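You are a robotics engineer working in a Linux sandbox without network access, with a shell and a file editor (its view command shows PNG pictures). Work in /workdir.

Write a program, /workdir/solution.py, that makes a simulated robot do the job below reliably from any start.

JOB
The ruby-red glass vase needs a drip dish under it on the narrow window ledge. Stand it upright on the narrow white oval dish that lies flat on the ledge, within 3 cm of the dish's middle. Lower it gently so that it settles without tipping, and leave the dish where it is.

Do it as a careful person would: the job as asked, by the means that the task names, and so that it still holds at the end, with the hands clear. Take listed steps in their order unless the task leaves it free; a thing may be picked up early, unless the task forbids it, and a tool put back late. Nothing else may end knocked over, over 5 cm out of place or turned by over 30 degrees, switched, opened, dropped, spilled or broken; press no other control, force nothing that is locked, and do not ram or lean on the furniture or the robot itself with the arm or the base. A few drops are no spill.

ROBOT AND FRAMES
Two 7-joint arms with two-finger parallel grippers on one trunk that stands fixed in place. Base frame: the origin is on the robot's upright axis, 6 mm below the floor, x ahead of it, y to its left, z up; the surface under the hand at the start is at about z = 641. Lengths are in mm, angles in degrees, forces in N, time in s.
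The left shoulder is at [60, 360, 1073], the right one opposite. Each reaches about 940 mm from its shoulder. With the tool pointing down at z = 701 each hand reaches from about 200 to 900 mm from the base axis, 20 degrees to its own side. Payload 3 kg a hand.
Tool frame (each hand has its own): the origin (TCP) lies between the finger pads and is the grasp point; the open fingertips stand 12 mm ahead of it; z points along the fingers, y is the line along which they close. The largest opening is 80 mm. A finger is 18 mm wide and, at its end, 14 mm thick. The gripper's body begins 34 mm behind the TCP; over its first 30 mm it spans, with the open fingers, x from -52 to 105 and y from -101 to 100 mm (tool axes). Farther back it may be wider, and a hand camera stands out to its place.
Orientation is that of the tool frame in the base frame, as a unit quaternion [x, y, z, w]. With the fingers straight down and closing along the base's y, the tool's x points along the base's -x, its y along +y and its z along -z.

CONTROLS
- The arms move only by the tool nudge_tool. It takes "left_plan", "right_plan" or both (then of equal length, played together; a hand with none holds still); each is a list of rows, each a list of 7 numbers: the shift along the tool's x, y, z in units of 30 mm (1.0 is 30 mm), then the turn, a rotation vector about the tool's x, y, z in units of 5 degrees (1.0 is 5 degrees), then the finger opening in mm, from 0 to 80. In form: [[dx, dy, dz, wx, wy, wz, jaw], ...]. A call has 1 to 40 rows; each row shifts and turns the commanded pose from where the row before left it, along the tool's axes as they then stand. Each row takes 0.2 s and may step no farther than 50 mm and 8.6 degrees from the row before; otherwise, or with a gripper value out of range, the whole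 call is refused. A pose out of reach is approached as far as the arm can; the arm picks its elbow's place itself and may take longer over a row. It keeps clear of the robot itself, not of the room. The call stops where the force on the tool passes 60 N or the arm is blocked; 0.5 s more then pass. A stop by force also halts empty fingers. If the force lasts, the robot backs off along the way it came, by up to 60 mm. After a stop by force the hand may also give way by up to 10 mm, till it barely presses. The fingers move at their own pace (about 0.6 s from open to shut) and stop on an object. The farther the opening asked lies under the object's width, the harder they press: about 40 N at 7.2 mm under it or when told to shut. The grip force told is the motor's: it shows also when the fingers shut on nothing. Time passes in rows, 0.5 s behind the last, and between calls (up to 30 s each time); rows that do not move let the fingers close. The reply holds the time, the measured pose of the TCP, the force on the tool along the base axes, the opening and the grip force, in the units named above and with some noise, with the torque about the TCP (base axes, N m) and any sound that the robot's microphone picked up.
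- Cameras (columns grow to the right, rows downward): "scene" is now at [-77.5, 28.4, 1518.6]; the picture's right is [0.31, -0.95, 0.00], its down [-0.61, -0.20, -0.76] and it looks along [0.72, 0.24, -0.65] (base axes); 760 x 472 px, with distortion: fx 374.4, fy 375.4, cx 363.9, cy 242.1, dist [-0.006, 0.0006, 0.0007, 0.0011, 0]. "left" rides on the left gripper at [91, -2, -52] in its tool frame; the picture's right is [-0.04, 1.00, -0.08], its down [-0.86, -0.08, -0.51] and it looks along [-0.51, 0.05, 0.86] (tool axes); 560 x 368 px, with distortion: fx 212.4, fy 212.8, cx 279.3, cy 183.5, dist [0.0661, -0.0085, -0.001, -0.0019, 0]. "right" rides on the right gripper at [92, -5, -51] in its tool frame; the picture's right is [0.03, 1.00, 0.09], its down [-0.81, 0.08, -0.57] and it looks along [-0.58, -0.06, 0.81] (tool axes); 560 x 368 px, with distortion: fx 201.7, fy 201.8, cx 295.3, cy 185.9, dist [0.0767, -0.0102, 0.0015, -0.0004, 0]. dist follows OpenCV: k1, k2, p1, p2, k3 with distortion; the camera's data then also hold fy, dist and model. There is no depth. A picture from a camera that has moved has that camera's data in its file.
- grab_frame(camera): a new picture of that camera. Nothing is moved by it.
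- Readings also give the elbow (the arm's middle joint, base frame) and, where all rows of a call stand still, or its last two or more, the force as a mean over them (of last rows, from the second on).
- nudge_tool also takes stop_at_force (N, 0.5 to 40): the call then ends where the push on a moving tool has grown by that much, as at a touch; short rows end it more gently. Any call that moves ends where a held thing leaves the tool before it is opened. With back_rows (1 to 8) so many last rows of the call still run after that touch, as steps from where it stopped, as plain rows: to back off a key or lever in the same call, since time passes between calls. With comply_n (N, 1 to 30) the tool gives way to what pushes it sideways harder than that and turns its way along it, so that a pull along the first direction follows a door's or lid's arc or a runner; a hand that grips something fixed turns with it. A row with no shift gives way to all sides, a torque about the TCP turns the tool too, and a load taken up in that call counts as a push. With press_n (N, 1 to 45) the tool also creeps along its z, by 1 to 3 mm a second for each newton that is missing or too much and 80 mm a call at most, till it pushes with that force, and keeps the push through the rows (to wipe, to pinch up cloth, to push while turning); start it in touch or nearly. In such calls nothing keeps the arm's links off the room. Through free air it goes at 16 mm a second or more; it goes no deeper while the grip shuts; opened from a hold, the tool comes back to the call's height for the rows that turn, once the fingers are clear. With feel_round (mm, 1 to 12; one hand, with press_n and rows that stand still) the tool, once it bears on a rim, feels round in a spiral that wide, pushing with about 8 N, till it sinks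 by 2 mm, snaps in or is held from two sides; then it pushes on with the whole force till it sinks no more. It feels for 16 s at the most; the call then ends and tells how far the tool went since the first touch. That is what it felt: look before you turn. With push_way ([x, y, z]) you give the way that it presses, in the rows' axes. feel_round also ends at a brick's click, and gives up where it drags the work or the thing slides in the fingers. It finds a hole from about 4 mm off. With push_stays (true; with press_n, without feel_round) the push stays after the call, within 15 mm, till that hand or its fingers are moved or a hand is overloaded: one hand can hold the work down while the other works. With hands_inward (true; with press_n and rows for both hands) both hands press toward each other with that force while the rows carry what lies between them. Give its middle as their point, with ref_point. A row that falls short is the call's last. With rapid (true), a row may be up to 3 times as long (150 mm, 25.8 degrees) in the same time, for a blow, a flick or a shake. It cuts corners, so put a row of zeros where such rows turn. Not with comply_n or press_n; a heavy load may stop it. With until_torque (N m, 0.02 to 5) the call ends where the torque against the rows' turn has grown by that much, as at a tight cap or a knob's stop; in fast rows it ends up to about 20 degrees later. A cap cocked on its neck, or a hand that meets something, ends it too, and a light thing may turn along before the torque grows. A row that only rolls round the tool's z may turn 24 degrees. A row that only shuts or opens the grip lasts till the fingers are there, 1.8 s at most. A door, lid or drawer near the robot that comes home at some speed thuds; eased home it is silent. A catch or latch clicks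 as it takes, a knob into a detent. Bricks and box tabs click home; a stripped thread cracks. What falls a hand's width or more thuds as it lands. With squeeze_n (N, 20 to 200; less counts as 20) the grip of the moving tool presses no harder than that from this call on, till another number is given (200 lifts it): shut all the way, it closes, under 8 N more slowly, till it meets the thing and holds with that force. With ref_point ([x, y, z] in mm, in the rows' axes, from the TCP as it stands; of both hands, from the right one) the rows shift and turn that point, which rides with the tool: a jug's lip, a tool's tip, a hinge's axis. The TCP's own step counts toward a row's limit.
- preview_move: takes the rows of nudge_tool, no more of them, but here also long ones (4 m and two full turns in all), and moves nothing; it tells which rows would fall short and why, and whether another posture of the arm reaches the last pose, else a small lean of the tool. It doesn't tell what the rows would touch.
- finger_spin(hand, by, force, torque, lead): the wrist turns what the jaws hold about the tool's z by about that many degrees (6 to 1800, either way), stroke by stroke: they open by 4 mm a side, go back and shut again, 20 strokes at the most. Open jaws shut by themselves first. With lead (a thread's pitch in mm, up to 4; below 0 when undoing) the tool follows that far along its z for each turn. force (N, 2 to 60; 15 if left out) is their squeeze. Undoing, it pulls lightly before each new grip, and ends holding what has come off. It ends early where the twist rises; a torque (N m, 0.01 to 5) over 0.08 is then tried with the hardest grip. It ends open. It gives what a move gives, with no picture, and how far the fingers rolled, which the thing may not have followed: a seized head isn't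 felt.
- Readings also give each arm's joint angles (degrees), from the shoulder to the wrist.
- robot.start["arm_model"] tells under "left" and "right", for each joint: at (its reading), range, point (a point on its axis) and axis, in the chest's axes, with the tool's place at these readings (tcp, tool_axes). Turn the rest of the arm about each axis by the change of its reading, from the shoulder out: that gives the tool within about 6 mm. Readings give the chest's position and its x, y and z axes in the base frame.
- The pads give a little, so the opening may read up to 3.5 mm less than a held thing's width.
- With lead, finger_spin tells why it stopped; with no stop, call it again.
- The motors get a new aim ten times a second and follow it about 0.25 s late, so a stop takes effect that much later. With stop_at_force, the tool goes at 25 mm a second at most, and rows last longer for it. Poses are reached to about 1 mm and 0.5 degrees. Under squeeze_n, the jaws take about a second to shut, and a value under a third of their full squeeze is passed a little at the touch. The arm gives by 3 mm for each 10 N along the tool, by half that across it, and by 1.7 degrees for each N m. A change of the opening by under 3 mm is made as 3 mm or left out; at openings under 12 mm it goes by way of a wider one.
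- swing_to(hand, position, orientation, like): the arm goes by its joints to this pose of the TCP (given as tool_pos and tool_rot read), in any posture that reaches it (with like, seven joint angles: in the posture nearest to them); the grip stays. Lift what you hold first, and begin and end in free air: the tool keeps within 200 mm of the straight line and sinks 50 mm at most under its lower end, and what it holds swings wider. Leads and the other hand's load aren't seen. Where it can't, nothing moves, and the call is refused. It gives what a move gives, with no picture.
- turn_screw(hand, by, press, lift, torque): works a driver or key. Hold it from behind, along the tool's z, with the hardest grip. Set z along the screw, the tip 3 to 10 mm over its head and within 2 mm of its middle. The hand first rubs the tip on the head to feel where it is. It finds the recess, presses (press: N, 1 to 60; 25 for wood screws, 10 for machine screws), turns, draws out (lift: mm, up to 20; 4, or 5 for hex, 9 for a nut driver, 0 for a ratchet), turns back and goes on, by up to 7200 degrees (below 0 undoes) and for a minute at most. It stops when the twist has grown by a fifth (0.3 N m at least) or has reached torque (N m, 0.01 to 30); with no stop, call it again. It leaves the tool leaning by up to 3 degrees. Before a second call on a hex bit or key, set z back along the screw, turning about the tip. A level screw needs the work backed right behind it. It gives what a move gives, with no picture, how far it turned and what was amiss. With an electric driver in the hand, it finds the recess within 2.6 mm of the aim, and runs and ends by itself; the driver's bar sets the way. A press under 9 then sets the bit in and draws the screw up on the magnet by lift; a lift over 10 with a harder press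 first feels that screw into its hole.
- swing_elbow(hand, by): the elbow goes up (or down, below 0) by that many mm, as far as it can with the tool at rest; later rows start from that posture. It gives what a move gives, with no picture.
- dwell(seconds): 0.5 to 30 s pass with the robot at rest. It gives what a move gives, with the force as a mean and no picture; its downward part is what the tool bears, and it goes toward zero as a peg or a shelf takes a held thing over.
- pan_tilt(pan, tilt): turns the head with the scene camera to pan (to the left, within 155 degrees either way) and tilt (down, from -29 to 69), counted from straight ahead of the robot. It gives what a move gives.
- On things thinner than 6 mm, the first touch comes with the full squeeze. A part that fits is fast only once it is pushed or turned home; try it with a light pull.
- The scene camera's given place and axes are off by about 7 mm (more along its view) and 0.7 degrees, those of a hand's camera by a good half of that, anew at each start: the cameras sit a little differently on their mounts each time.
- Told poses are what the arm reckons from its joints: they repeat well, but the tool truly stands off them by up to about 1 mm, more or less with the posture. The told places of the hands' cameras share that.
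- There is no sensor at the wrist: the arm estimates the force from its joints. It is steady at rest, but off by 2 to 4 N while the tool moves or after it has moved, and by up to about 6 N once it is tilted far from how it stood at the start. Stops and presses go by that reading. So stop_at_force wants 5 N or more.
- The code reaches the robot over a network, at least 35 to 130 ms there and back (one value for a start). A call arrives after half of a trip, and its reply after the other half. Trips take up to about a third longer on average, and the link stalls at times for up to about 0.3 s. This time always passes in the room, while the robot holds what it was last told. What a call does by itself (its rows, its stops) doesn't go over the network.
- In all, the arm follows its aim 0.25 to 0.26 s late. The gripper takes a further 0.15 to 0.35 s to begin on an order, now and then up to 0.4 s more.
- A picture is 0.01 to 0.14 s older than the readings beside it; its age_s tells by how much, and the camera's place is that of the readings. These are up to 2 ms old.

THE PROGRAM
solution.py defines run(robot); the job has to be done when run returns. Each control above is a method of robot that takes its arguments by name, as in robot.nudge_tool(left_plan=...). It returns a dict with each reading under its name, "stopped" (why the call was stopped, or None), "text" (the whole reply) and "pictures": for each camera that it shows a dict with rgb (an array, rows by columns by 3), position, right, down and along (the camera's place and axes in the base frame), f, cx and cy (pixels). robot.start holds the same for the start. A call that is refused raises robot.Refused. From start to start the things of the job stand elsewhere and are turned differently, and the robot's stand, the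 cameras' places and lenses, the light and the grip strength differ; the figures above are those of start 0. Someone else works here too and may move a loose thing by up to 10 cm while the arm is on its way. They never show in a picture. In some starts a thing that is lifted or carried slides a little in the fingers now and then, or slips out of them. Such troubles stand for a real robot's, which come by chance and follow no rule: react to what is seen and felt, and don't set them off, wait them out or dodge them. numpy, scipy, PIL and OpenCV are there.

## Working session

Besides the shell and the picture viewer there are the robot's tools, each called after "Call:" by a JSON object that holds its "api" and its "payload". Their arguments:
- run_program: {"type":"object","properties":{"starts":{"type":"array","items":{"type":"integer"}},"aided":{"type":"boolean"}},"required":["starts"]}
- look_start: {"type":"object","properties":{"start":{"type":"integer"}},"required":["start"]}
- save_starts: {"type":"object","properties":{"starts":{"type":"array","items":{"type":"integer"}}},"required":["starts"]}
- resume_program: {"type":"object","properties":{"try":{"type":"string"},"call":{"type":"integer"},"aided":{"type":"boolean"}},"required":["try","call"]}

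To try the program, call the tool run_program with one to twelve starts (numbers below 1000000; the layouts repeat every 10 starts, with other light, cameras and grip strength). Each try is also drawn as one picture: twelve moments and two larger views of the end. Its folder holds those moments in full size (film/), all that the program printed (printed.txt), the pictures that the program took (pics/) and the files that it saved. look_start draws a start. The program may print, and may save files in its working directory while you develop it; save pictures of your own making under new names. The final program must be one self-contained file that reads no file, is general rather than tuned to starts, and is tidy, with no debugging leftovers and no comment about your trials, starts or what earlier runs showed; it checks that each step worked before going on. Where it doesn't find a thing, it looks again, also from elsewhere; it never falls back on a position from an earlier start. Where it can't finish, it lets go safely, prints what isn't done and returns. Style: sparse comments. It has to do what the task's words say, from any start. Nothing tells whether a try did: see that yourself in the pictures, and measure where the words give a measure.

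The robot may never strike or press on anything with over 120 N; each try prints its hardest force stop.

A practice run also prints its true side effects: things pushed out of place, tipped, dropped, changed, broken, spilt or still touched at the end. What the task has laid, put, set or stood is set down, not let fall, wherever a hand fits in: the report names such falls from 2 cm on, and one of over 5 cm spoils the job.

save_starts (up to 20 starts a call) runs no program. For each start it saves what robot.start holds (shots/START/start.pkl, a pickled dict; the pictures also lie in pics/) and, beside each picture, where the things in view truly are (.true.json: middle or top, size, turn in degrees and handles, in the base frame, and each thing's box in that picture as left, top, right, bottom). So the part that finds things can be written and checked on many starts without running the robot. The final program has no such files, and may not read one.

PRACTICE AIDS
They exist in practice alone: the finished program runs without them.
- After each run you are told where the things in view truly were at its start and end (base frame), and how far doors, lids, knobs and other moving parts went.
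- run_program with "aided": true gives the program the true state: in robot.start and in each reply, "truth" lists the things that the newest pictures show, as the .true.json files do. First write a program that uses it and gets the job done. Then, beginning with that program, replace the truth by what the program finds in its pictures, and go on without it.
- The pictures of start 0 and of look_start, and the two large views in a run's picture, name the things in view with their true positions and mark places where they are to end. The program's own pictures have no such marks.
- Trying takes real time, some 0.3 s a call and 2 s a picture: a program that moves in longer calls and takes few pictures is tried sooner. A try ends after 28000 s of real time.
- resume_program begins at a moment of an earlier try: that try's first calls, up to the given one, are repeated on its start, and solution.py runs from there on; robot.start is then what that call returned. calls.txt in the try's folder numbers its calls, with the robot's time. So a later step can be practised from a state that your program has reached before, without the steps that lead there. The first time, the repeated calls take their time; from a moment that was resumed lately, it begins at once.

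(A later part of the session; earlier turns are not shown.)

```bash
cd /workdir; cat > tr.py <<'E'
import json,pickle,sys
for s in range(20):
    d=pickle.load(open(f'shots/{s}/start.pkl','rb'))
    print('==',s,d['left_tool_pos'],d['right_tool_pos'],d['left_tool_rot'],[v for k,v in d.items() if 'head' in k])
    seen={}
    for c in ('scene','left','right'):
        t=json.load(open(f'shots/{s}/pics/000_{c}.true.json'))
        print('  ',c,str(t)[:100]) if s==-1 else None
        for o in (t if isinstance(t,list) else t['things']):
            seen.setdefault(o['name'],[o,[]])[1].append(c)
    for n,(o,cs) in seen.items():
        print('   ',{k:v for k,v in o.items() if k not in('box',)},cs)
E
python3 tr.py
```

```text
== 0 [466.8, 268.4, 961.3] [494.2, -171.3, 899.4] [-0.001, 1.0, 0.0, 0.0] [[18.2, 40.3]]
    {'name': 'ruby vase', 'centre': [606.0, -26.0, 708.0], 'size': [76.0, 76.0, 135.0], 'yaw': 140.0, 'tilt': 0, 'foot_top_z': [641.0, 776.0]} ['scene', 'left', 'right']
    {'name': 'sandwich dish', 'centre': [583.0, 180.0, 651.0], 'size': [100.0, 185.0, 20.0], 'yaw': -142.0, 'tilt': 0, 'foot_top_z': [641.0, 661.0]} ['scene', 'left', 'right']
    {'name': 'carved candlestick', 'centre': [533.0, -341.0, 754.0], 'size': [52.0, 58.0, 228.0], 'yaw': -177.0, 'tilt': 0, 'foot_top_z': [641.0, 868.0]} ['scene', 'left', 'right']
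    {'name': 'show plate', 'centre': [644.0, -327.0, 732.0], 'size': [170.0, 167.0, 6.0], 'yaw': -97.0, 'tilt': 76, 'foot_top_z': [651.0, 814.0]} ['scene', 'left', 'right']
    {'name': 'plate easel', 'centre': [626.0, -325.0, 701.0], 'size': [72.0, 80.0, 121.0], 'yaw': -97.0, 'tilt': 0, 'foot_top_z': [641.0, 762.0]} ['scene', 'left', 'right']
    {'name': 'posy vase', 'centre': [661.0, -492.0, 686.0], 'size': [68.0, 68.0, 91.0], 'yaw': 146.0, 'tilt': 0, 'foot_top_z': [641.0, 731.0]} ['scene', 'left', 'right']
    {'name': 'soap tab of the shopping reminder', 'centre': [480.0, 503.0, 1329.0], 'handles': [[481.0, 493.0, 1329.0]], 'moves': 'turns', 'axis': [0.0, 0.0, 1.0], 'pivot': [487.0, 520.0, 1329.0], 'now': 150.0, 'shut_open': [0.0, 150.0]} ['scene', 'left', 'right']
== 1 [503.5, 244.3, 905.0] [587.5, -252.0, 896.5] [0.001, 1.0, 0.0, 0.0] [[-3.7, 42.1]]
    {'name': 'ruby vase', 'centre': [579.0, -192.0, 706.0], 'size': [76.0, 76.0, 135.0], 'yaw': 79.0, 'tilt': 0, 'foot_top_z': [639.0, 774.0]} ['scene', 'left', 'right']
    {'name': 'sandwich dish', 'centre': [667.0, 245.0, 649.0], 'size': [100.0, 185.0, 20.0], 'yaw': -171.0, 'tilt': 0, 'foot_top_z': [639.0, 659.0]} ['scene', 'left', 'right']
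    {'name': 'carved candlestick', 'centre': [545.0, -361.0, 762.0], 'size': [52.0, 57.0, 247.0], 'yaw': -178.0, 'tilt': 0, 'foot_top_z': [639.0, 886.0]} ['scene', 'left', 'right']
    {'name': 'show plate', 'centre': [658.0, -340.0, 731.0], 'size': [170.0, 167.0, 6.0], 'yaw': -103.0, 'tilt': 76, 'foot_top_z': [649.0, 812.0]} ['scene', 'left', 'right']
    {'name': 'plate easel', 'centre': [640.0, -336.0, 699.0], 'size': [72.0, 80.0, 121.0], 'yaw': -103.0, 'tilt': 0, 'foot_top_z': [639.0, 760.0]} ['scene', 'left', 'right']
    {'name': 'posy vase', 'centre': [650.0, -514.0, 684.0], 'size': [68.0, 68.0, 91.0], 'yaw': 129.0, 'tilt': 0, 'foot_top_z': [639.0, 730.0]} ['scene', 'left', 'right']
    {'name': 'radiator bleed knob', 'centre': [490.0, 152.0, 482.0], 'handles': [[488.0, 152.0, 482.0]], 'moves': 'turns', 'axis': [1.0, -0.05, 0.0], 'pivot': [500.0, 151.0, 482.0], 'now': -0.0, 'shut_open': [0.0, 90.0]} ['scene', 'left', 'right']
    {'name': 'cut glass vase', 'centre': [618.0, -653.0, 718.0], 'size': [112.0, 112.0, 159.0], 'yaw': -159.0, 'tilt': 0, 'foot_top_z': [639.0, 798.0]} ['scene', 'left', 'right']
== 2 [471.8, 432.2, 985.3] [483.8, -41.7, 952.1] [-0.001, 1.0, 0.0, 0.001] [[0.8, 40.7]]
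    {'name': 'ruby vase', 'centre': [627.0, 34.0, 701.0], 'size': [76.0, 76.0, 135.0], 'yaw': 128.0, 'tilt': 0, 'foot_top_z': [633.0, 769.0]} ['scene', 'left', 'right']
    {'name': 'sandwich dish', 'centre': [621.0, 300.0, 644.0], 'size': [100.0, 185.0, 20.0], 'yaw': 175.0, 'tilt': 0, 'foot_top_z': [633.0, 654.0]} ['scene', 'left', 'right']
    {'name': 'soda tab of the shopping reminder', 'centre': [505.0, 575.0, 1285.0], 'handles': [[498.0, 584.0, 1285.0]], 'moves': 'turns', 'axis': [0.0, 0.0, 1.0], 'pivot': [508.0, 558.0, 1285.0], 'now': 0.0, 'shut_open': [0.0, 150.0]} ['scene', 'left', 'right']
    {'name': 'carved candlestick', 'centre': [577.0, -301.0, 750.0], 'size': [55.0, 61.0, 234.0], 'yaw': -176.0, 'tilt': 0, 'foot_top_z': [633.0, 867.0]} ['scene', 'left', 'right']
    {'name': 'soap tab of the shopping reminder', 'centre': [501.0, 542.0, 1321.0], 'handles': [[503.0, 531.0, 1321.0]], 'moves': 'turns', 'axis': [0.0, 0.0, 1.0], 'pivot': [508.0, 558.0, 1321.0], 'now': 150.0, 'shut_open': [0.0, 150.0]} ['scene', 'left', 'right']
    {'name': 'show plate', 'centre': [687.0, -285.0, 725.0], 'size': [170.0, 167.0, 6.0], 'yaw': -96.0, 'tilt': 76, 'foot_top_z': [643.0, 807.0]} ['scene', 'left', 'right']
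    {'name': 'salt tab of the shopping reminder', 'centre': [505.0, 575.0, 1358.0], 'handles': [[498.0, 584.0, 1358.0]], 'moves': 'turns', 'axis': [0.0, 0.0, 1.0], 'pivot': [508.0, 558.0, 1358.0], 'now': 0.0, 'shut_open': [0.0, 150.0]} ['scene', 'left', 'right']
    {'name': 'plate easel', 'centre': [669.0, -283.0, 694.0], 'size': [72.0, 80.0, 121.0], 'yaw': -96.0, 'tilt': 0, 'foot_top_z': [633.0, 754.0]} ['scene', 'left', 'right']
    {'name': 'rice tab of the shopping reminder', 'centre': [505.0, 575.0, 1394.0], 'handles': [[498.0, 584.0, 1394.0]], 'moves': 'turns', 'axis': [0.0, 0.0, 1.0], 'pivot': [508.0, 558.0, 1394.0], 'now': 0.0, 'shut_open': [0.0, 150.0]} ['scene', 'left', 'right']
== 3 [451.9, 265.3, 970.8] [605.6, -118.0, 901.3] [0.0, 1.0, 0.0, 0.0] [[20.9, 54.4]]
    {'name': 'ruby vase', 'centre': [549.0, 15.0, 707.0], 'size': [76.0, 76.0, 135.0], 'yaw': -180.0, 'tilt': 0, 'foot_top_z': [639.0, 774.0]} ['scene', 'left', 'right']
    {'name': 'sandwich dish', 'centre': [564.0, 212.0, 649.0], 'size': [100.0, 185.0, 20.0], 'yaw': -20.0, 'tilt': 0, 'foot_top_z': [639.0, 660.0]} ['scene', 'left', 'right']
    {'name': 'show plate', 'centre': [599.0, -353.0, 731.0], 'size': [170.0, 167.0, 6.0], 'yaw': -102.0, 'tilt': 76, 'foot_top_z': [649.0, 813.0]} ['scene', 'left', 'right']
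    {'name': 'carved candlestick', 'centre': [488.0, -357.0, 768.0], 'size': [58.0, 64.0, 259.0], 'yaw': 178.0, 'tilt': 0, 'foot_top_z': [639.0, 898.0]} ['scene', 'left', 'right']
    {'name': 'plate easel', 'centre': [581.0, -349.0, 700.0], 'size': [72.0, 80.0, 121.0], 'yaw': -102.0, 'tilt': 0, 'foot_top_z': [639.0, 760.0]} ['scene', 'left', 'right']
== 4 [615.7, 303.7, 963.4] [612.5, -208.6, 885.5] [0.0, 1.0, 0.0, 0.0] [[11.2, 59.3]]
    {'name': 'ruby vase', 'centre': [704.0, -51.0, 700.0], 'size': [76.0, 76.0, 135.0], 'yaw': -165.0, 'tilt': 0, 'foot_top_z': [632.0, 767.0]} ['scene', 'left', 'right']
    {'name': 'sandwich dish', 'centre': [655.0, 208.0, 642.0], 'size': [100.0, 185.0, 20.0], 'yaw': 38.0, 'tilt': 0, 'foot_top_z': [632.0, 653.0]} ['scene', 'left', 'right']
    {'name': 'carved candlestick', 'centre': [627.0, -284.0, 745.0], 'size': [53.0, 58.0, 226.0], 'yaw': 175.0, 'tilt': 0, 'foot_top_z': [632.0, 858.0]} ['scene', 'left', 'right']
    {'name': 'show plate', 'centre': [735.0, -282.0, 724.0], 'size': [170.0, 167.0, 6.0], 'yaw': -93.0, 'tilt': 76, 'foot_top_z': [642.0, 806.0]} ['scene', 'left', 'right']
    {'name': 'plate easel', 'centre': [716.0, -281.0, 693.0], 'size': [72.0, 80.0, 121.0], 'yaw': -93.0, 'tilt': 0, 'foot_top_z': [632.0, 753.0]} ['scene', 'left', 'right']
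    {'name': 'yeast tab of the shopping reminder', 'centre': [517.0, 570.0, 1101.0], 'handles': [[510.0, 578.0, 1101.0]], 'moves': 'turns', 'axis': [0.0, 0.0, 1.0], 'pivot': [520.0, 552.0, 1101.0], 'now': 0.0, 'shut_open': [0.0, 150.0]} ['scene', 'left', 'right']
    {'name': 'posy vase', 'centre': [765.0, -471.0, 678.0], 'size': [68.0, 68.0, 91.0], 'yaw': -176.0, 'tilt': 0, 'foot_top_z': [632.0, 723.0]} ['scene', 'left', 'right']
    {'name': 'cut glass vase', 'centre': [728.0, -585.0, 712.0], 'size': [112.0, 112.0, 159.0], 'yaw': -174.0, 'tilt': 0, 'foot_top_z': [632.0, 791.0]} ['scene', 'left', 'right']
== 5 [480.8, 342.0, 953.6] [472.2, -108.7, 936.5] [0.0, 1.0, 0.0, 0.0] [[11.6, 48.4]]
    {'name': 'ruby vase', 'centre': [643.0, -124.0, 702.0], 'size': [76.0, 76.0, 135.0], 'yaw': 125.0, 'tilt': 0, 'foot_top_z': [635.0, 770.0]} ['scene', 'left', 'right']
    {'name': 'sandwich dish', 'centre': [591.0, 326.0, 645.0], 'size': [100.0, 185.0, 20.0], 'yaw': -36.0, 'tilt': 0, 'foot_top_z': [635.0, 655.0]} ['scene', 'left', 'right']
    {'name': 'carved candlestick', 'centre': [528.0, -252.0, 764.0], 'size': [55.0, 62.0, 259.0], 'yaw': 178.0, 'tilt': 0, 'foot_top_z': [635.0, 893.0]} ['scene', 'left', 'right']
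    {'name': 'show plate', 'centre': [642.0, -302.0, 726.0], 'size': [170.0, 167.0, 6.0], 'yaw': -99.0, 'tilt': 76, 'foot_top_z': [645.0, 808.0]} ['scene', 'left', 'right']
    {'name': 'plate easel', 'centre': [624.0, -299.0, 695.0], 'size': [72.0, 80.0, 121.0], 'yaw': -99.0, 'tilt': 0, 'foot_top_z': [635.0, 756.0]} ['scene', 'left', 'right']
    {'name': 'soap tab of the shopping reminder', 'centre': [505.0, 533.0, 1323.0], 'handles': [[506.0, 522.0, 1323.0]], 'moves': 'turns', 'axis': [0.0, 0.0, 1.0], 'pivot': [512.0, 549.0, 1323.0], 'now': 150.0, 'shut_open': [0.0, 150.0]} ['scene', 'left', 'right']
== 6 [406.4, 385.8, 986.7] [484.3, -11.6, 977.3] [-0.002, 1.0, -0.001, 0.0] [[-4.2, 44.6]]
    {'name': 'ruby vase', 'centre': [558.0, 55.0, 703.0], 'size': [76.0, 76.0, 135.0], 'yaw': 70.0, 'tilt': 0, 'foot_top_z': [635.0, 770.0]} ['scene', 'left', 'right']
    {'name': 'sandwich dish', 'centre': [518.0, 286.0, 645.0], 'size': [100.0, 185.0, 20.0], 'yaw': 12.0, 'tilt': 0, 'foot_top_z': [635.0, 656.0]} ['scene', 'left', 'right']
    {'name': 'carved candlestick', 'centre': [537.0, -258.0, 746.0], 'size': [54.0, 60.0, 222.0], 'yaw': -174.0, 'tilt': 0, 'foot_top_z': [635.0, 858.0]} ['scene', 'left', 'right']
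    {'name': 'show plate', 'centre': [646.0, -237.0, 727.0], 'size': [170.0, 167.0, 6.0], 'yaw': -94.0, 'tilt': 76, 'foot_top_z': [645.0, 809.0]} ['scene', 'left', 'right']
    {'name': 'plate easel', 'centre': [628.0, -236.0, 696.0], 'size': [72.0, 80.0, 121.0], 'yaw': -94.0, 'tilt': 0, 'foot_top_z': [635.0, 756.0]} ['scene', 'left', 'right']
== 7 [564.7, 240.2, 931.8] [567.0, -209.8, 936.7] [0.0, 1.0, 0.0, 0.0] [[15.8, 40.9]]
    {'name': 'ruby vase', 'centre': [595.0, -172.0, 710.0], 'size': [76.0, 76.0, 135.0], 'yaw': -62.0, 'tilt': 0, 'foot_top_z': [642.0, 778.0]} ['scene', 'left', 'right']
    {'name': 'sandwich dish', 'centre': [646.0, 149.0, 653.0], 'size': [100.0, 185.0, 20.0], 'yaw': 90.0, 'tilt': 0, 'foot_top_z': [642.0, 663.0]} ['scene', 'left', 'right']
    {'name': 'carved candlestick', 'centre': [537.0, -453.0, 763.0], 'size': [57.0, 63.0, 242.0], 'yaw': 175.0, 'tilt': 0, 'foot_top_z': [642.0, 884.0]} ['scene', 'left', 'right']
    {'name': 'show plate', 'centre': [649.0, -455.0, 734.0], 'size': [170.0, 167.0, 6.0], 'yaw': -105.0, 'tilt': 76, 'foot_top_z': [653.0, 816.0]} ['scene', 'left', 'right']
    {'name': 'plate easel', 'centre': [631.0, -450.0, 703.0], 'size': [72.0, 80.0, 121.0], 'yaw': -105.0, 'tilt': 0, 'foot_top_z': [642.0, 763.0]} ['scene', 'left', 'right']
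    {'name': 'soda tab of the shopping reminder', 'centre': [611.0, 423.0, 1294.0], 'handles': [[606.0, 433.0, 1294.0]], 'moves': 'turns', 'axis': [0.0, 0.0, 1.0], 'pivot': [611.0, 406.0, 1294.0], 'now': 0.0, 'shut_open': [0.0, 150.0]} ['scene', 'left', 'right']
    {'name': 'soap tab of the shopping reminder', 'centre': [602.0, 391.0, 1330.0], 'handles': [[602.0, 380.0, 1330.0]], 'moves': 'turns', 'axis': [0.0, 0.0, 1.0], 'pivot': [611.0, 406.0, 1330.0], 'now': 150.0, 'shut_open': [0.0, 150.0]} ['scene', 'left', 'right']
== 8 [479.7, 204.7, 965.4] [547.5, -263.1, 914.4] [-0.001, 1.0, 0.0, 0.0] [[5.7, 50.2]]
    {'name': 'ruby vase', 'centre': [553.0, -141.0, 712.0], 'size': [76.0, 76.0, 135.0], 'yaw': -137.0, 'tilt': 0, 'foot_top_z': [644.0, 779.0]} ['scene', 'left', 'right']
    {'name': 'sandwich dish', 'centre': [629.0, 151.0, 654.0], 'size': [100.0, 185.0, 20.0], 'yaw': -42.0, 'tilt': 0, 'foot_top_z': [644.0, 664.0]} ['scene', 'left', 'right']
    {'name': 'carved candlestick', 'centre': [518.0, -409.0, 759.0], 'size': [56.0, 62.0, 231.0], 'yaw': 175.0, 'tilt': 0, 'foot_top_z': [644.0, 875.0]} ['scene', 'left', 'right']
    {'name': 'show plate', 'centre': [630.0, -410.0, 736.0], 'size': [170.0, 167.0, 6.0], 'yaw': -105.0, 'tilt': 76, 'foot_top_z': [654.0, 818.0]} ['scene', 'left', 'right']
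    {'name': 'plate easel', 'centre': [612.0, -405.0, 704.0], 'size': [72.0, 80.0, 121.0], 'yaw': -105.0, 'tilt': 0, 'foot_top_z': [644.0, 765.0]} ['scene', 'left', 'right']
    {'name': 'sugar tab of the shopping reminder', 'centre': [589.0, 468.0, 1259.0], 'handles': [[584.0, 477.0, 1259.0]], 'moves': 'turns', 'axis': [0.0, 0.0, 1.0], 'pivot': [589.0, 450.0, 1259.0], 'now': 0.0, 'shut_open': [0.0, 150.0]} ['scene', 'left', 'right']
    {'name': 'posy vase', 'centre': [634.0, -597.0, 689.0], 'size': [68.0, 68.0, 91.0], 'yaw': 126.0, 'tilt': 0, 'foot_top_z': [644.0, 735.0]} ['scene', 'left', 'right']
== 9 [543.3, 137.5, 922.0] [434.8, -352.5, 932.6] [0.0, 1.0, 0.0, 0.0] [[10.6, 46.0]]
    {'name': 'ruby vase', 'centre': [637.0, -243.0, 702.0], 'size': [76.0, 76.0, 135.0], 'yaw': 160.0, 'tilt': 0, 'foot_top_z': [634.0, 770.0]} ['scene', 'left', 'right']
    {'name': 'sandwich dish', 'centre': [592.0, -30.0, 645.0], 'size': [100.0, 185.0, 20.0], 'yaw': -25.0, 'tilt': 0, 'foot_top_z': [634.0, 655.0]} ['scene', 'left', 'right']
    {'name': 'carved candlestick', 'centre': [519.0, -368.0, 749.0], 'size': [54.0, 60.0, 229.0], 'yaw': 150.0, 'tilt': 0, 'foot_top_z': [634.0, 863.0]} ['scene', 'left', 'right']
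    {'name': 'show plate', 'centre': [627.0, -402.0, 726.0], 'size': [170.0, 167.0, 6.0], 'yaw': -100.0, 'tilt': 76, 'foot_top_z': [644.0, 808.0]} ['scene', 'left', 'right']
    {'name': 'plate easel', 'centre': [609.0, -398.0, 695.0], 'size': [72.0, 80.0, 121.0], 'yaw': -100.0, 'tilt': 0, 'foot_top_z': [634.0, 755.0]} ['scene', 'left', 'right']
    {'name': 'yeast tab of the shopping reminder', 'centre': [513.0, 470.0, 1103.0], 'handles': [[507.0, 479.0, 1103.0]], 'moves': 'turns', 'axis': [0.0, 0.0, 1.0], 'pivot': [514.0, 452.0, 1103.0], 'now': 0.0, 'shut_open': [0.0, 150.0]} ['scene', 'left', 'right']
    {'name': 'posy vase', 'centre': [641.0, -578.0, 680.0], 'size': [68.0, 68.0, 91.0], 'yaw': -134.0, 'tilt': 0, 'foot_top_z': [634.0, 725.0]} ['scene', 'left', 'right']
    {'name': 'vinegar tab of the shopping reminder', 'centre': [513.0, 470.0, 1140.0], 'handles': [[507.0, 479.0, 1140.0]], 'moves': 'turns', 'axis': [0.0, 0.0, 1.0], 'pivot': [514.0, 452.0, 1140.0], 'now': 0.0, 'shut_open': [0.0, 150.0]} ['scene', 'left', 'right']
== 10 [570.2, 272.8, 883.5] [534.9, -117.2, 975.7] [0.0, 1.0, 0.0, 0.0] [[19.0, 57.0]]
    {'name': 'ruby vase', 'centre': [606.0, -25.0, 708.0], 'size': [76.0, 76.0, 135.0], 'yaw': 140.0, 'tilt': 0, 'foot_top_z': [641.0, 776.0]} ['scene', 'left', 'right']
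    {'name': 'sandwich dish', 'centre': [583.0, 180.0, 651.0], 'size': [100.0, 185.0, 20.0], 'yaw': -142.0, 'tilt': 0, 'foot_top_z': [641.0, 661.0]} ['scene', 'left', 'right']
    {'name': 'carved candlestick', 'centre': [533.0, -341.0, 754.0], 'size': [52.0, 58.0, 228.0], 'yaw': -177.0, 'tilt': 0, 'foot_top_z': [641.0, 868.0]} ['scene', 'left', 'right']
    {'name': 'show plate', 'centre': [644.0, -327.0, 732.0], 'size': [170.0, 167.0, 6.0], 'yaw': -97.0, 'tilt': 76, 'foot_top_z': [651.0, 814.0]} ['scene', 'left', 'right']
    {'name': 'yeast tab of the shopping reminder', 'centre': [485.0, 537.0, 1110.0], 'handles': [[478.0, 546.0, 1110.0]], 'moves': 'turns', 'axis': [0.0, 0.0, 1.0], 'pivot': [487.0, 520.0, 1110.0], 'now': 0.0, 'shut_open': [0.0, 150.0]} ['scene', 'left', 'right']
    {'name': 'plate easel', 'centre': [626.0, -325.0, 701.0], 'size': [72.0, 80.0, 121.0], 'yaw': -97.0, 'tilt': 0, 'foot_top_z': [641.0, 762.0]} ['scene', 'left', 'right']
    {'name': 'radiator bleed knob', 'centre': [432.0, 147.0, 484.0], 'handles': [[429.0, 147.0, 484.0]], 'moves': 'turns', 'axis': [1.0, 0.05, 0.0], 'pivot': [441.0, 147.0, 484.0], 'now': -0.0, 'shut_open': [0.0, 90.0]} ['scene', 'left', 'right']
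== 11 [576.7, 228.2, 888.3] [562.2, -213.9, 970.9] [0.0, 1.0, 0.0, -0.001] [[-3.9, 51.3]]
    {'name': 'ruby vase', 'centre': [579.0, -192.0, 706.0], 'size': [76.0, 76.0, 135.0], 'yaw': 79.0, 'tilt': 0, 'foot_top_z': [639.0, 774.0]} ['scene', 'left', 'right']
    {'name': 'sandwich dish', 'centre': [667.0, 245.0, 649.0], 'size': [100.0, 185.0, 20.0], 'yaw': -171.0, 'tilt': 0, 'foot_top_z': [639.0, 659.0]} ['scene', 'left', 'right']
    {'name': 'carved candlestick', 'centre': [545.0, -361.0, 762.0], 'size': [52.0, 57.0, 247.0], 'yaw': -178.0, 'tilt': 0, 'foot_top_z': [639.0, 886.0]} ['scene', 'left', 'right']
    {'name': 'show plate', 'centre': [658.0, -340.0, 731.0], 'size': [170.0, 167.0, 6.0], 'yaw': -103.0, 'tilt': 76, 'foot_top_z': [649.0, 812.0]} ['scene', 'left', 'right']
    {'name': 'plate easel', 'centre': [640.0, -336.0, 699.0], 'size': [72.0, 80.0, 121.0], 'yaw': -103.0, 'tilt': 0, 'foot_top_z': [639.0, 760.0]} ['scene', 'left', 'right']
    {'name': 'radiator bleed knob', 'centre': [490.0, 152.0, 482.0], 'handles': [[488.0, 152.0, 482.0]], 'moves': 'turns', 'axis': [1.0, -0.05, 0.0], 'pivot': [500.0, 151.0, 482.0], 'now': -0.0, 'shut_open': [0.0, 90.0]} ['scene', 'left', 'right']
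    {'name': 'posy vase', 'centre': [650.0, -514.0, 684.0], 'size': [68.0, 68.0, 91.0], 'yaw': 129.0, 'tilt': 0, 'foot_top_z': [639.0, 730.0]} ['scene', 'left', 'right']
== 12 [444.2, 342.2, 985.0] [621.9, -143.9, 935.3] [-0.002, 1.0, 0.0, 0.0] [[5.5, 42.8]]
    {'name': 'ruby vase', 'centre': [627.0, 34.0, 701.0], 'size': [76.0, 76.0, 135.0], 'yaw': 128.0, 'tilt': 0, 'foot_top_z': [633.0, 769.0]} ['scene', 'left', 'right']
    {'name': 'sandwich dish', 'centre': [621.0, 300.0, 644.0], 'size': [100.0, 185.0, 20.0], 'yaw': 175.0, 'tilt': 0, 'foot_top_z': [633.0, 654.0]} ['scene', 'left', 'right']
    {'name': 'carved candlestick', 'centre': [577.0, -301.0, 750.0], 'size': [55.0, 61.0, 234.0], 'yaw': -176.0, 'tilt': 0, 'foot_top_z': [633.0, 867.0]} ['scene', 'left', 'right']
    {'name': 'show plate', 'centre': [687.0, -285.0, 725.0], 'size': [170.0, 167.0, 6.0], 'yaw': -96.0, 'tilt': 76, 'foot_top_z': [643.0, 807.0]} ['scene', 'left', 'right']
    {'name': 'plate easel', 'centre': [669.0, -283.0, 694.0], 'size': [72.0, 80.0, 121.0], 'yaw': -96.0, 'tilt': 0, 'foot_top_z': [633.0, 754.0]} ['scene', 'left', 'right']
    {'name': 'sugar tab of the shopping reminder', 'centre': [505.0, 575.0, 1248.0], 'handles': [[498.0, 584.0, 1248.0]], 'moves': 'turns', 'axis': [0.0, 0.0, 1.0], 'pivot': [508.0, 558.0, 1248.0], 'now': 0.0, 'shut_open': [0.0, 150.0]} ['scene', 'left', 'right']
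    {'name': 'soda tab of the shopping reminder', 'centre': [505.0, 575.0, 1285.0], 'handles': [[498.0, 584.0, 1285.0]], 'moves': 'turns', 'axis': [0.0, 0.0, 1.0], 'pivot': [508.0, 558.0, 1285.0], 'now': 0.0, 'shut_open': [0.0, 150.0]} ['scene', 'left', 'right']
    {'name': 'soap tab of the shopping reminder', 'centre': [501.0, 542.0, 1321.0], 'handles': [[503.0, 531.0, 1321.0]], 'moves': 'turns', 'axis': [0.0, 0.0, 1.0], 'pivot': [508.0, 558.0, 1321.0], 'now': 150.0, 'shut_open': [0.0, 150.0]} ['scene', 'left', 'right']
    {'name': 'posy vase', 'centre': [719.0, -457.0, 679.0], 'size': [68.0, 68.0, 91.0], 'yaw': 179.0, 'tilt': 0, 'foot_top_z': [633.0, 724.0]} ['scene', 'left', 'right']
    {'name': 'salt tab of the shopping reminder', 'centre': [505.0, 575.0, 1358.0], 'handles': [[498.0, 584.0, 1358.0]], 'moves': 'turns', 'axis': [0.0, 0.0, 1.0], 'pivot': [508.0, 558.0, 1358.0], 'now': 0.0, 'shut_open': [0.0, 150.0]} ['scene', 'left', 'right']
== 13 [473.4, 299.1, 921.6] [474.1, -103.3, 894.6] [0.0, 1.0, 0.0, 0.0] [[9.5, 47.5]]
    {'name': 'ruby vase', 'centre': [549.0, 15.0, 707.0], 'size': [76.0, 76.0, 135.0], 'yaw': -180.0, 'tilt': 0, 'foot_top_z': [639.0, 774.0]} ['scene', 'left', 'right']
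    {'name': 'sandwich dish', 'centre': [564.0, 212.0, 649.0], 'size': [100.0, 185.0, 20.0], 'yaw': -20.0, 'tilt': 0, 'foot_top_z': [639.0, 660.0]} ['scene', 'left', 'right']
    {'name': 'carved candlestick', 'centre': [488.0, -357.0, 768.0], 'size': [58.0, 64.0, 259.0], 'yaw': 178.0, 'tilt': 0, 'foot_top_z': [639.0, 898.0]} ['scene', 'left', 'right']
    {'name': 'show plate', 'centre': [599.0, -353.0, 731.0], 'size': [170.0, 167.0, 6.0], 'yaw': -102.0, 'tilt': 76, 'foot_top_z': [649.0, 813.0]} ['scene', 'left', 'right']
    {'name': 'plate easel', 'centre': [581.0, -349.0, 700.0], 'size': [72.0, 80.0, 121.0], 'yaw': -102.0, 'tilt': 0, 'foot_top_z': [639.0, 760.0]} ['scene', 'left', 'right']
    {'name': 'soda tab of the shopping reminder', 'centre': [515.0, 522.0, 1291.0], 'handles': [[510.0, 531.0, 1291.0]], 'moves': 'turns', 'axis': [0.0, 0.0, 1.0], 'pivot': [516.0, 505.0, 1291.0], 'now': 0.0, 'shut_open': [0.0, 150.0]} ['scene', 'left', 'right']
    {'name': 'soap tab of the shopping reminder', 'centre': [507.0, 489.0, 1327.0], 'handles': [[508.0, 478.0, 1327.0]], 'moves': 'turns', 'axis': [0.0, 0.0, 1.0], 'pivot': [516.0, 505.0, 1327.0], 'now': 150.0, 'shut_open': [0.0, 150.0]} ['scene', 'left', 'right']
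== 14 [411.5, 256.8, 957.0] [507.3, -186.8, 949.9] [0.0, 1.0, 0.0, 0.0] [[19.2, 38.1]]
    {'name': 'ruby vase', 'centre': [704.0, -51.0, 700.0], 'size': [76.0, 76.0, 135.0], 'yaw': -165.0, 'tilt': 0, 'foot_top_z': [632.0, 767.0]} ['scene', 'left', 'right']
    {'name': 'sandwich dish', 'centre': [655.0, 208.0, 642.0], 'size': [100.0, 185.0, 20.0], 'yaw': 38.0, 'tilt': 0, 'foot_top_z': [632.0, 653.0]} ['scene', 'left', 'right']
    {'name': 'carved candlestick', 'centre': [627.0, -283.0, 745.0], 'size': [53.0, 58.0, 226.0], 'yaw': 175.0, 'tilt': 0, 'foot_top_z': [632.0, 858.0]} ['scene', 'left', 'right']
    {'name': 'show plate', 'centre': [735.0, -282.0, 724.0], 'size': [170.0, 167.0, 6.0], 'yaw': -93.0, 'tilt': 76, 'foot_top_z': [642.0, 806.0]} ['scene', 'left', 'right']
    {'name': 'plate easel', 'centre': [716.0, -281.0, 693.0], 'size': [72.0, 80.0, 121.0], 'yaw': -93.0, 'tilt': 0, 'foot_top_z': [632.0, 753.0]} ['scene', 'left', 'right']
    {'name': 'syrup tab of the shopping reminder', 'centre': [517.0, 570.0, 1211.0], 'handles': [[509.0, 578.0, 1211.0]], 'moves': 'turns', 'axis': [0.0, 0.0, 1.0], 'pivot': [520.0, 552.0, 1211.0], 'now': 0.0, 'shut_open': [0.0, 150.0]} ['scene', 'left', 'right']
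    {'name': 'sugar tab of the shopping reminder', 'centre': [517.0, 570.0, 1247.0], 'handles': [[509.0, 578.0, 1247.0]], 'moves': 'turns', 'axis': [0.0, 0.0, 1.0], 'pivot': [520.0, 552.0, 1247.0], 'now': 0.0, 'shut_open': [0.0, 150.0]} ['scene', 'left', 'right']
== 15 [580.7, 313.0, 913.7] [563.1, -134.6, 971.7] [0.001, 1.0, 0.0, 0.0] [[2.2, 41.8]]
    {'name': 'ruby vase', 'centre': [643.0, -124.0, 702.0], 'size': [76.0, 76.0, 135.0], 'yaw': 125.0, 'tilt': 0, 'foot_top_z': [635.0, 770.0]} ['scene', 'left', 'right']
    {'name': 'sandwich dish', 'centre': [591.0, 326.0, 645.0], 'size': [100.0, 185.0, 20.0], 'yaw': -36.0, 'tilt': 0, 'foot_top_z': [635.0, 655.0]} ['scene', 'left', 'right']
    {'name': 'carved candlestick', 'centre': [528.0, -252.0, 764.0], 'size': [55.0, 62.0, 259.0], 'yaw': 178.0, 'tilt': 0, 'foot_top_z': [635.0, 893.0]} ['scene', 'left', 'right']
    {'name': 'show plate', 'centre': [642.0, -302.0, 726.0], 'size': [170.0, 167.0, 6.0], 'yaw': -99.0, 'tilt': 76, 'foot_top_z': [645.0, 808.0]} ['scene', 'left', 'right']
    {'name': 'plate easel', 'centre': [624.0, -299.0, 695.0], 'size': [72.0, 80.0, 121.0], 'yaw': -99.0, 'tilt': 0, 'foot_top_z': [635.0, 756.0]} ['scene', 'left', 'right']
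== 16 [403.9, 387.5, 977.3] [513.4, -33.0, 910.3] [-0.001, 1.0, 0.0, 0.0] [[22.5, 56.2]]
    {'name': 'ruby vase', 'centre': [558.0, 55.0, 703.0], 'size': [76.0, 76.0, 135.0], 'yaw': 70.0, 'tilt': 0, 'foot_top_z': [635.0, 770.0]} ['scene', 'left', 'right']
    {'name': 'sandwich dish', 'centre': [518.0, 286.0, 645.0], 'size': [100.0, 185.0, 20.0], 'yaw': 12.0, 'tilt': 0, 'foot_top_z': [635.0, 656.0]} ['scene', 'left', 'right']
    {'name': 'carved candlestick', 'centre': [537.0, -258.0, 746.0], 'size': [54.0, 60.0, 222.0], 'yaw': -174.0, 'tilt': 0, 'foot_top_z': [635.0, 858.0]} ['scene', 'left', 'right']
    {'name': 'show plate', 'centre': [646.0, -237.0, 727.0], 'size': [170.0, 167.0, 6.0], 'yaw': -94.0, 'tilt': 76, 'foot_top_z': [645.0, 809.0]} ['scene', 'left', 'right']
    {'name': 'plate easel', 'centre': [628.0, -236.0, 696.0], 'size': [72.0, 80.0, 121.0], 'yaw': -94.0, 'tilt': 0, 'foot_top_z': [635.0, 756.0]} ['scene', 'left', 'right']
== 17 [481.4, 182.4, 982.9] [472.7, -232.5, 985.5] [-0.001, 1.0, 0.0, -0.001] [[-19.0, 41.2]]
    {'name': 'ruby vase', 'centre': [595.0, -172.0, 710.0], 'size': [76.0, 76.0, 135.0], 'yaw': -62.0, 'tilt': 0, 'foot_top_z': [642.0, 778.0]} ['scene', 'left', 'right']
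    {'name': 'sandwich dish', 'centre': [646.0, 149.0, 653.0], 'size': [100.0, 185.0, 20.0], 'yaw': 90.0, 'tilt': 0, 'foot_top_z': [642.0, 663.0]} ['scene', 'left', 'right']
    {'name': 'carved candlestick', 'centre': [537.0, -453.0, 763.0], 'size': [57.0, 63.0, 242.0], 'yaw': 175.0, 'tilt': 0, 'foot_top_z': [642.0, 884.0]} ['scene', 'left', 'right']
    {'name': 'show plate', 'centre': [648.0, -455.0, 734.0], 'size': [170.0, 167.0, 6.0], 'yaw': -105.0, 'tilt': 76, 'foot_top_z': [653.0, 816.0]} ['scene', 'left', 'right']
    {'name': 'plate easel', 'centre': [631.0, -450.0, 703.0], 'size': [72.0, 80.0, 121.0], 'yaw': -105.0, 'tilt': 0, 'foot_top_z': [642.0, 763.0]} ['scene', 'left', 'right']
== 18 [527.1, 186.1, 940.2] [493.6, -155.9, 940.4] [0.0, 1.0, -0.001, 0.0] [[-12.1, 44.2]]
    {'name': 'ruby vase', 'centre': [553.0, -141.0, 712.0], 'size': [76.0, 76.0, 135.0], 'yaw': -137.0, 'tilt': 0, 'foot_top_z': [644.0, 779.0]} ['scene', 'left', 'right']
    {'name': 'sandwich dish', 'centre': [629.0, 151.0, 654.0], 'size': [100.0, 185.0, 20.0], 'yaw': -42.0, 'tilt': 0, 'foot_top_z': [644.0, 664.0]} ['scene', 'left', 'right']
    {'name': 'carved candlestick', 'centre': [518.0, -409.0, 759.0], 'size': [56.0, 62.0, 231.0], 'yaw': 175.0, 'tilt': 0, 'foot_top_z': [644.0, 875.0]} ['scene', 'left', 'right']
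    {'name': 'show plate', 'centre': [630.0, -410.0, 736.0], 'size': [170.0, 167.0, 6.0], 'yaw': -105.0, 'tilt': 76, 'foot_top_z': [654.0, 818.0]} ['scene', 'left', 'right']
    {'name': 'plate easel', 'centre': [612.0, -405.0, 704.0], 'size': [72.0, 80.0, 121.0], 'yaw': -105.0, 'tilt': 0, 'foot_top_z': [644.0, 765.0]} ['scene', 'left', 'right']
== 19 [481.4, 59.9, 895.7] [528.3, -422.2, 912.7] [0.0, 1.0, 0.0, 0.0] [[-1.6, 54.3]]
    {'name': 'ruby vase', 'centre': [637.0, -243.0, 702.0], 'size': [76.0, 76.0, 135.0], 'yaw': 160.0, 'tilt': 0, 'foot_top_z': [634.0, 770.0]} ['scene', 'left', 'right']
    {'name': 'sandwich dish', 'centre': [592.0, -30.0, 645.0], 'size': [100.0, 185.0, 20.0], 'yaw': -25.0, 'tilt': 0, 'foot_top_z': [634.0, 655.0]} ['scene', 'left', 'right']
    {'name': 'carved candlestick', 'centre': [519.0, -368.0, 749.0], 'size': [54.0, 60.0, 229.0], 'yaw': 150.0, 'tilt': 0, 'foot_top_z': [634.0, 863.0]} ['scene', 'left', 'right']
    {'name': 'show plate', 'centre': [627.0, -402.0, 726.0], 'size': [170.0, 167.0, 6.0], 'yaw': -100.0, 'tilt': 76, 'foot_top_z': [644.0, 808.0]} ['scene', 'left', 'right']
    {'name': 'plate easel', 'centre': [609.0, -398.0, 695.0], 'size': [72.0, 80.0, 121.0], 'yaw': -100.0, 'tilt': 0, 'foot_top_z': [634.0, 755.0]} ['scene', 'left', 'right']
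    {'name': 'posy vase', 'centre': [641.0, -578.0, 680.0], 'size': [68.0, 68.0, 91.0], 'yaw': -134.0, 'tilt': 0, 'foot_top_z': [634.0, 725.0]} ['scene', 'left', 'right']
    {'name': 'cut glass vase', 'centre': [593.0, -710.0, 714.0], 'size': [112.0, 112.0, 159.0], 'yaw': 173.0, 'tilt': 0, 'foot_top_z': [634.0, 794.0]} ['scene', 'left', 'right']
    {'name': 'radiator bleed knob', 'centre': [440.0, 83.0, 477.0], 'handles': [[437.0, 83.0, 477.0]], 'moves': 'turns', 'axis': [1.0, -0.01, 0.0], 'pivot': [449.0, 83.0, 477.0], 'now': -0.0, 'shut_open': [0.0, 90.0]} ['scene', 'left', 'right']
    {'name': 'ramekin', 'centre': [533.0, -779.0, 655.0], 'size': [92.0, 90.0, 42.0], 'yaw': -125.0, 'tilt': 0, 'foot_top_z': [634.0, 676.0]} ['scene', 'left', 'right']
```

```bash
cd /workdir; mkdir -p v; cat > mont.py <<'E'
import cv2,numpy as np,sys
def mont(files,cols,out,scale=1.0):
    ims=[cv2.imread(f) if isinstance(f,str) else f for f in files]
    h=max(i.shape[0] for i in ims); w=max(i.shape[1] for i in ims)
    rows=(len(ims)+cols-1)//cols
    M=np.zeros((rows*h,cols*w,3),np.uint8)
    for k,i in enumerate(ims):
        M[k//cols*h:k//cols*h+i.shape[0],k%cols*w:k%cols*w+i.shape[1]]=i
    if scale!=1: M=cv2.resize(M,None,fx=scale,fy=scale,interpolation=cv2.INTER_AREA if scale<1 else cv2.INTER_CUBIC)
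    cv2.imwrite(out,M)
if __name__=='__main__':
    mont(sys.argv[4:],int(sys.argv[2]),sys.argv[1],float(sys.argv[3]))
E
python3 mont.py v/a.jpg 3 0.85 shots/{1,2,3,4,5,6,7,8,9}/pics/000_scene.png; python3 mont.py v/b.jpg 3 1 shots/{1,2,3,4,5,6,7,8,9}/pics/000_left.png;python3 mont.py v/c.jpg 3 1 shots/{1,2,3,4,5,6,7,8,9}/pics/000_right.png
```

```text
(no output)
```

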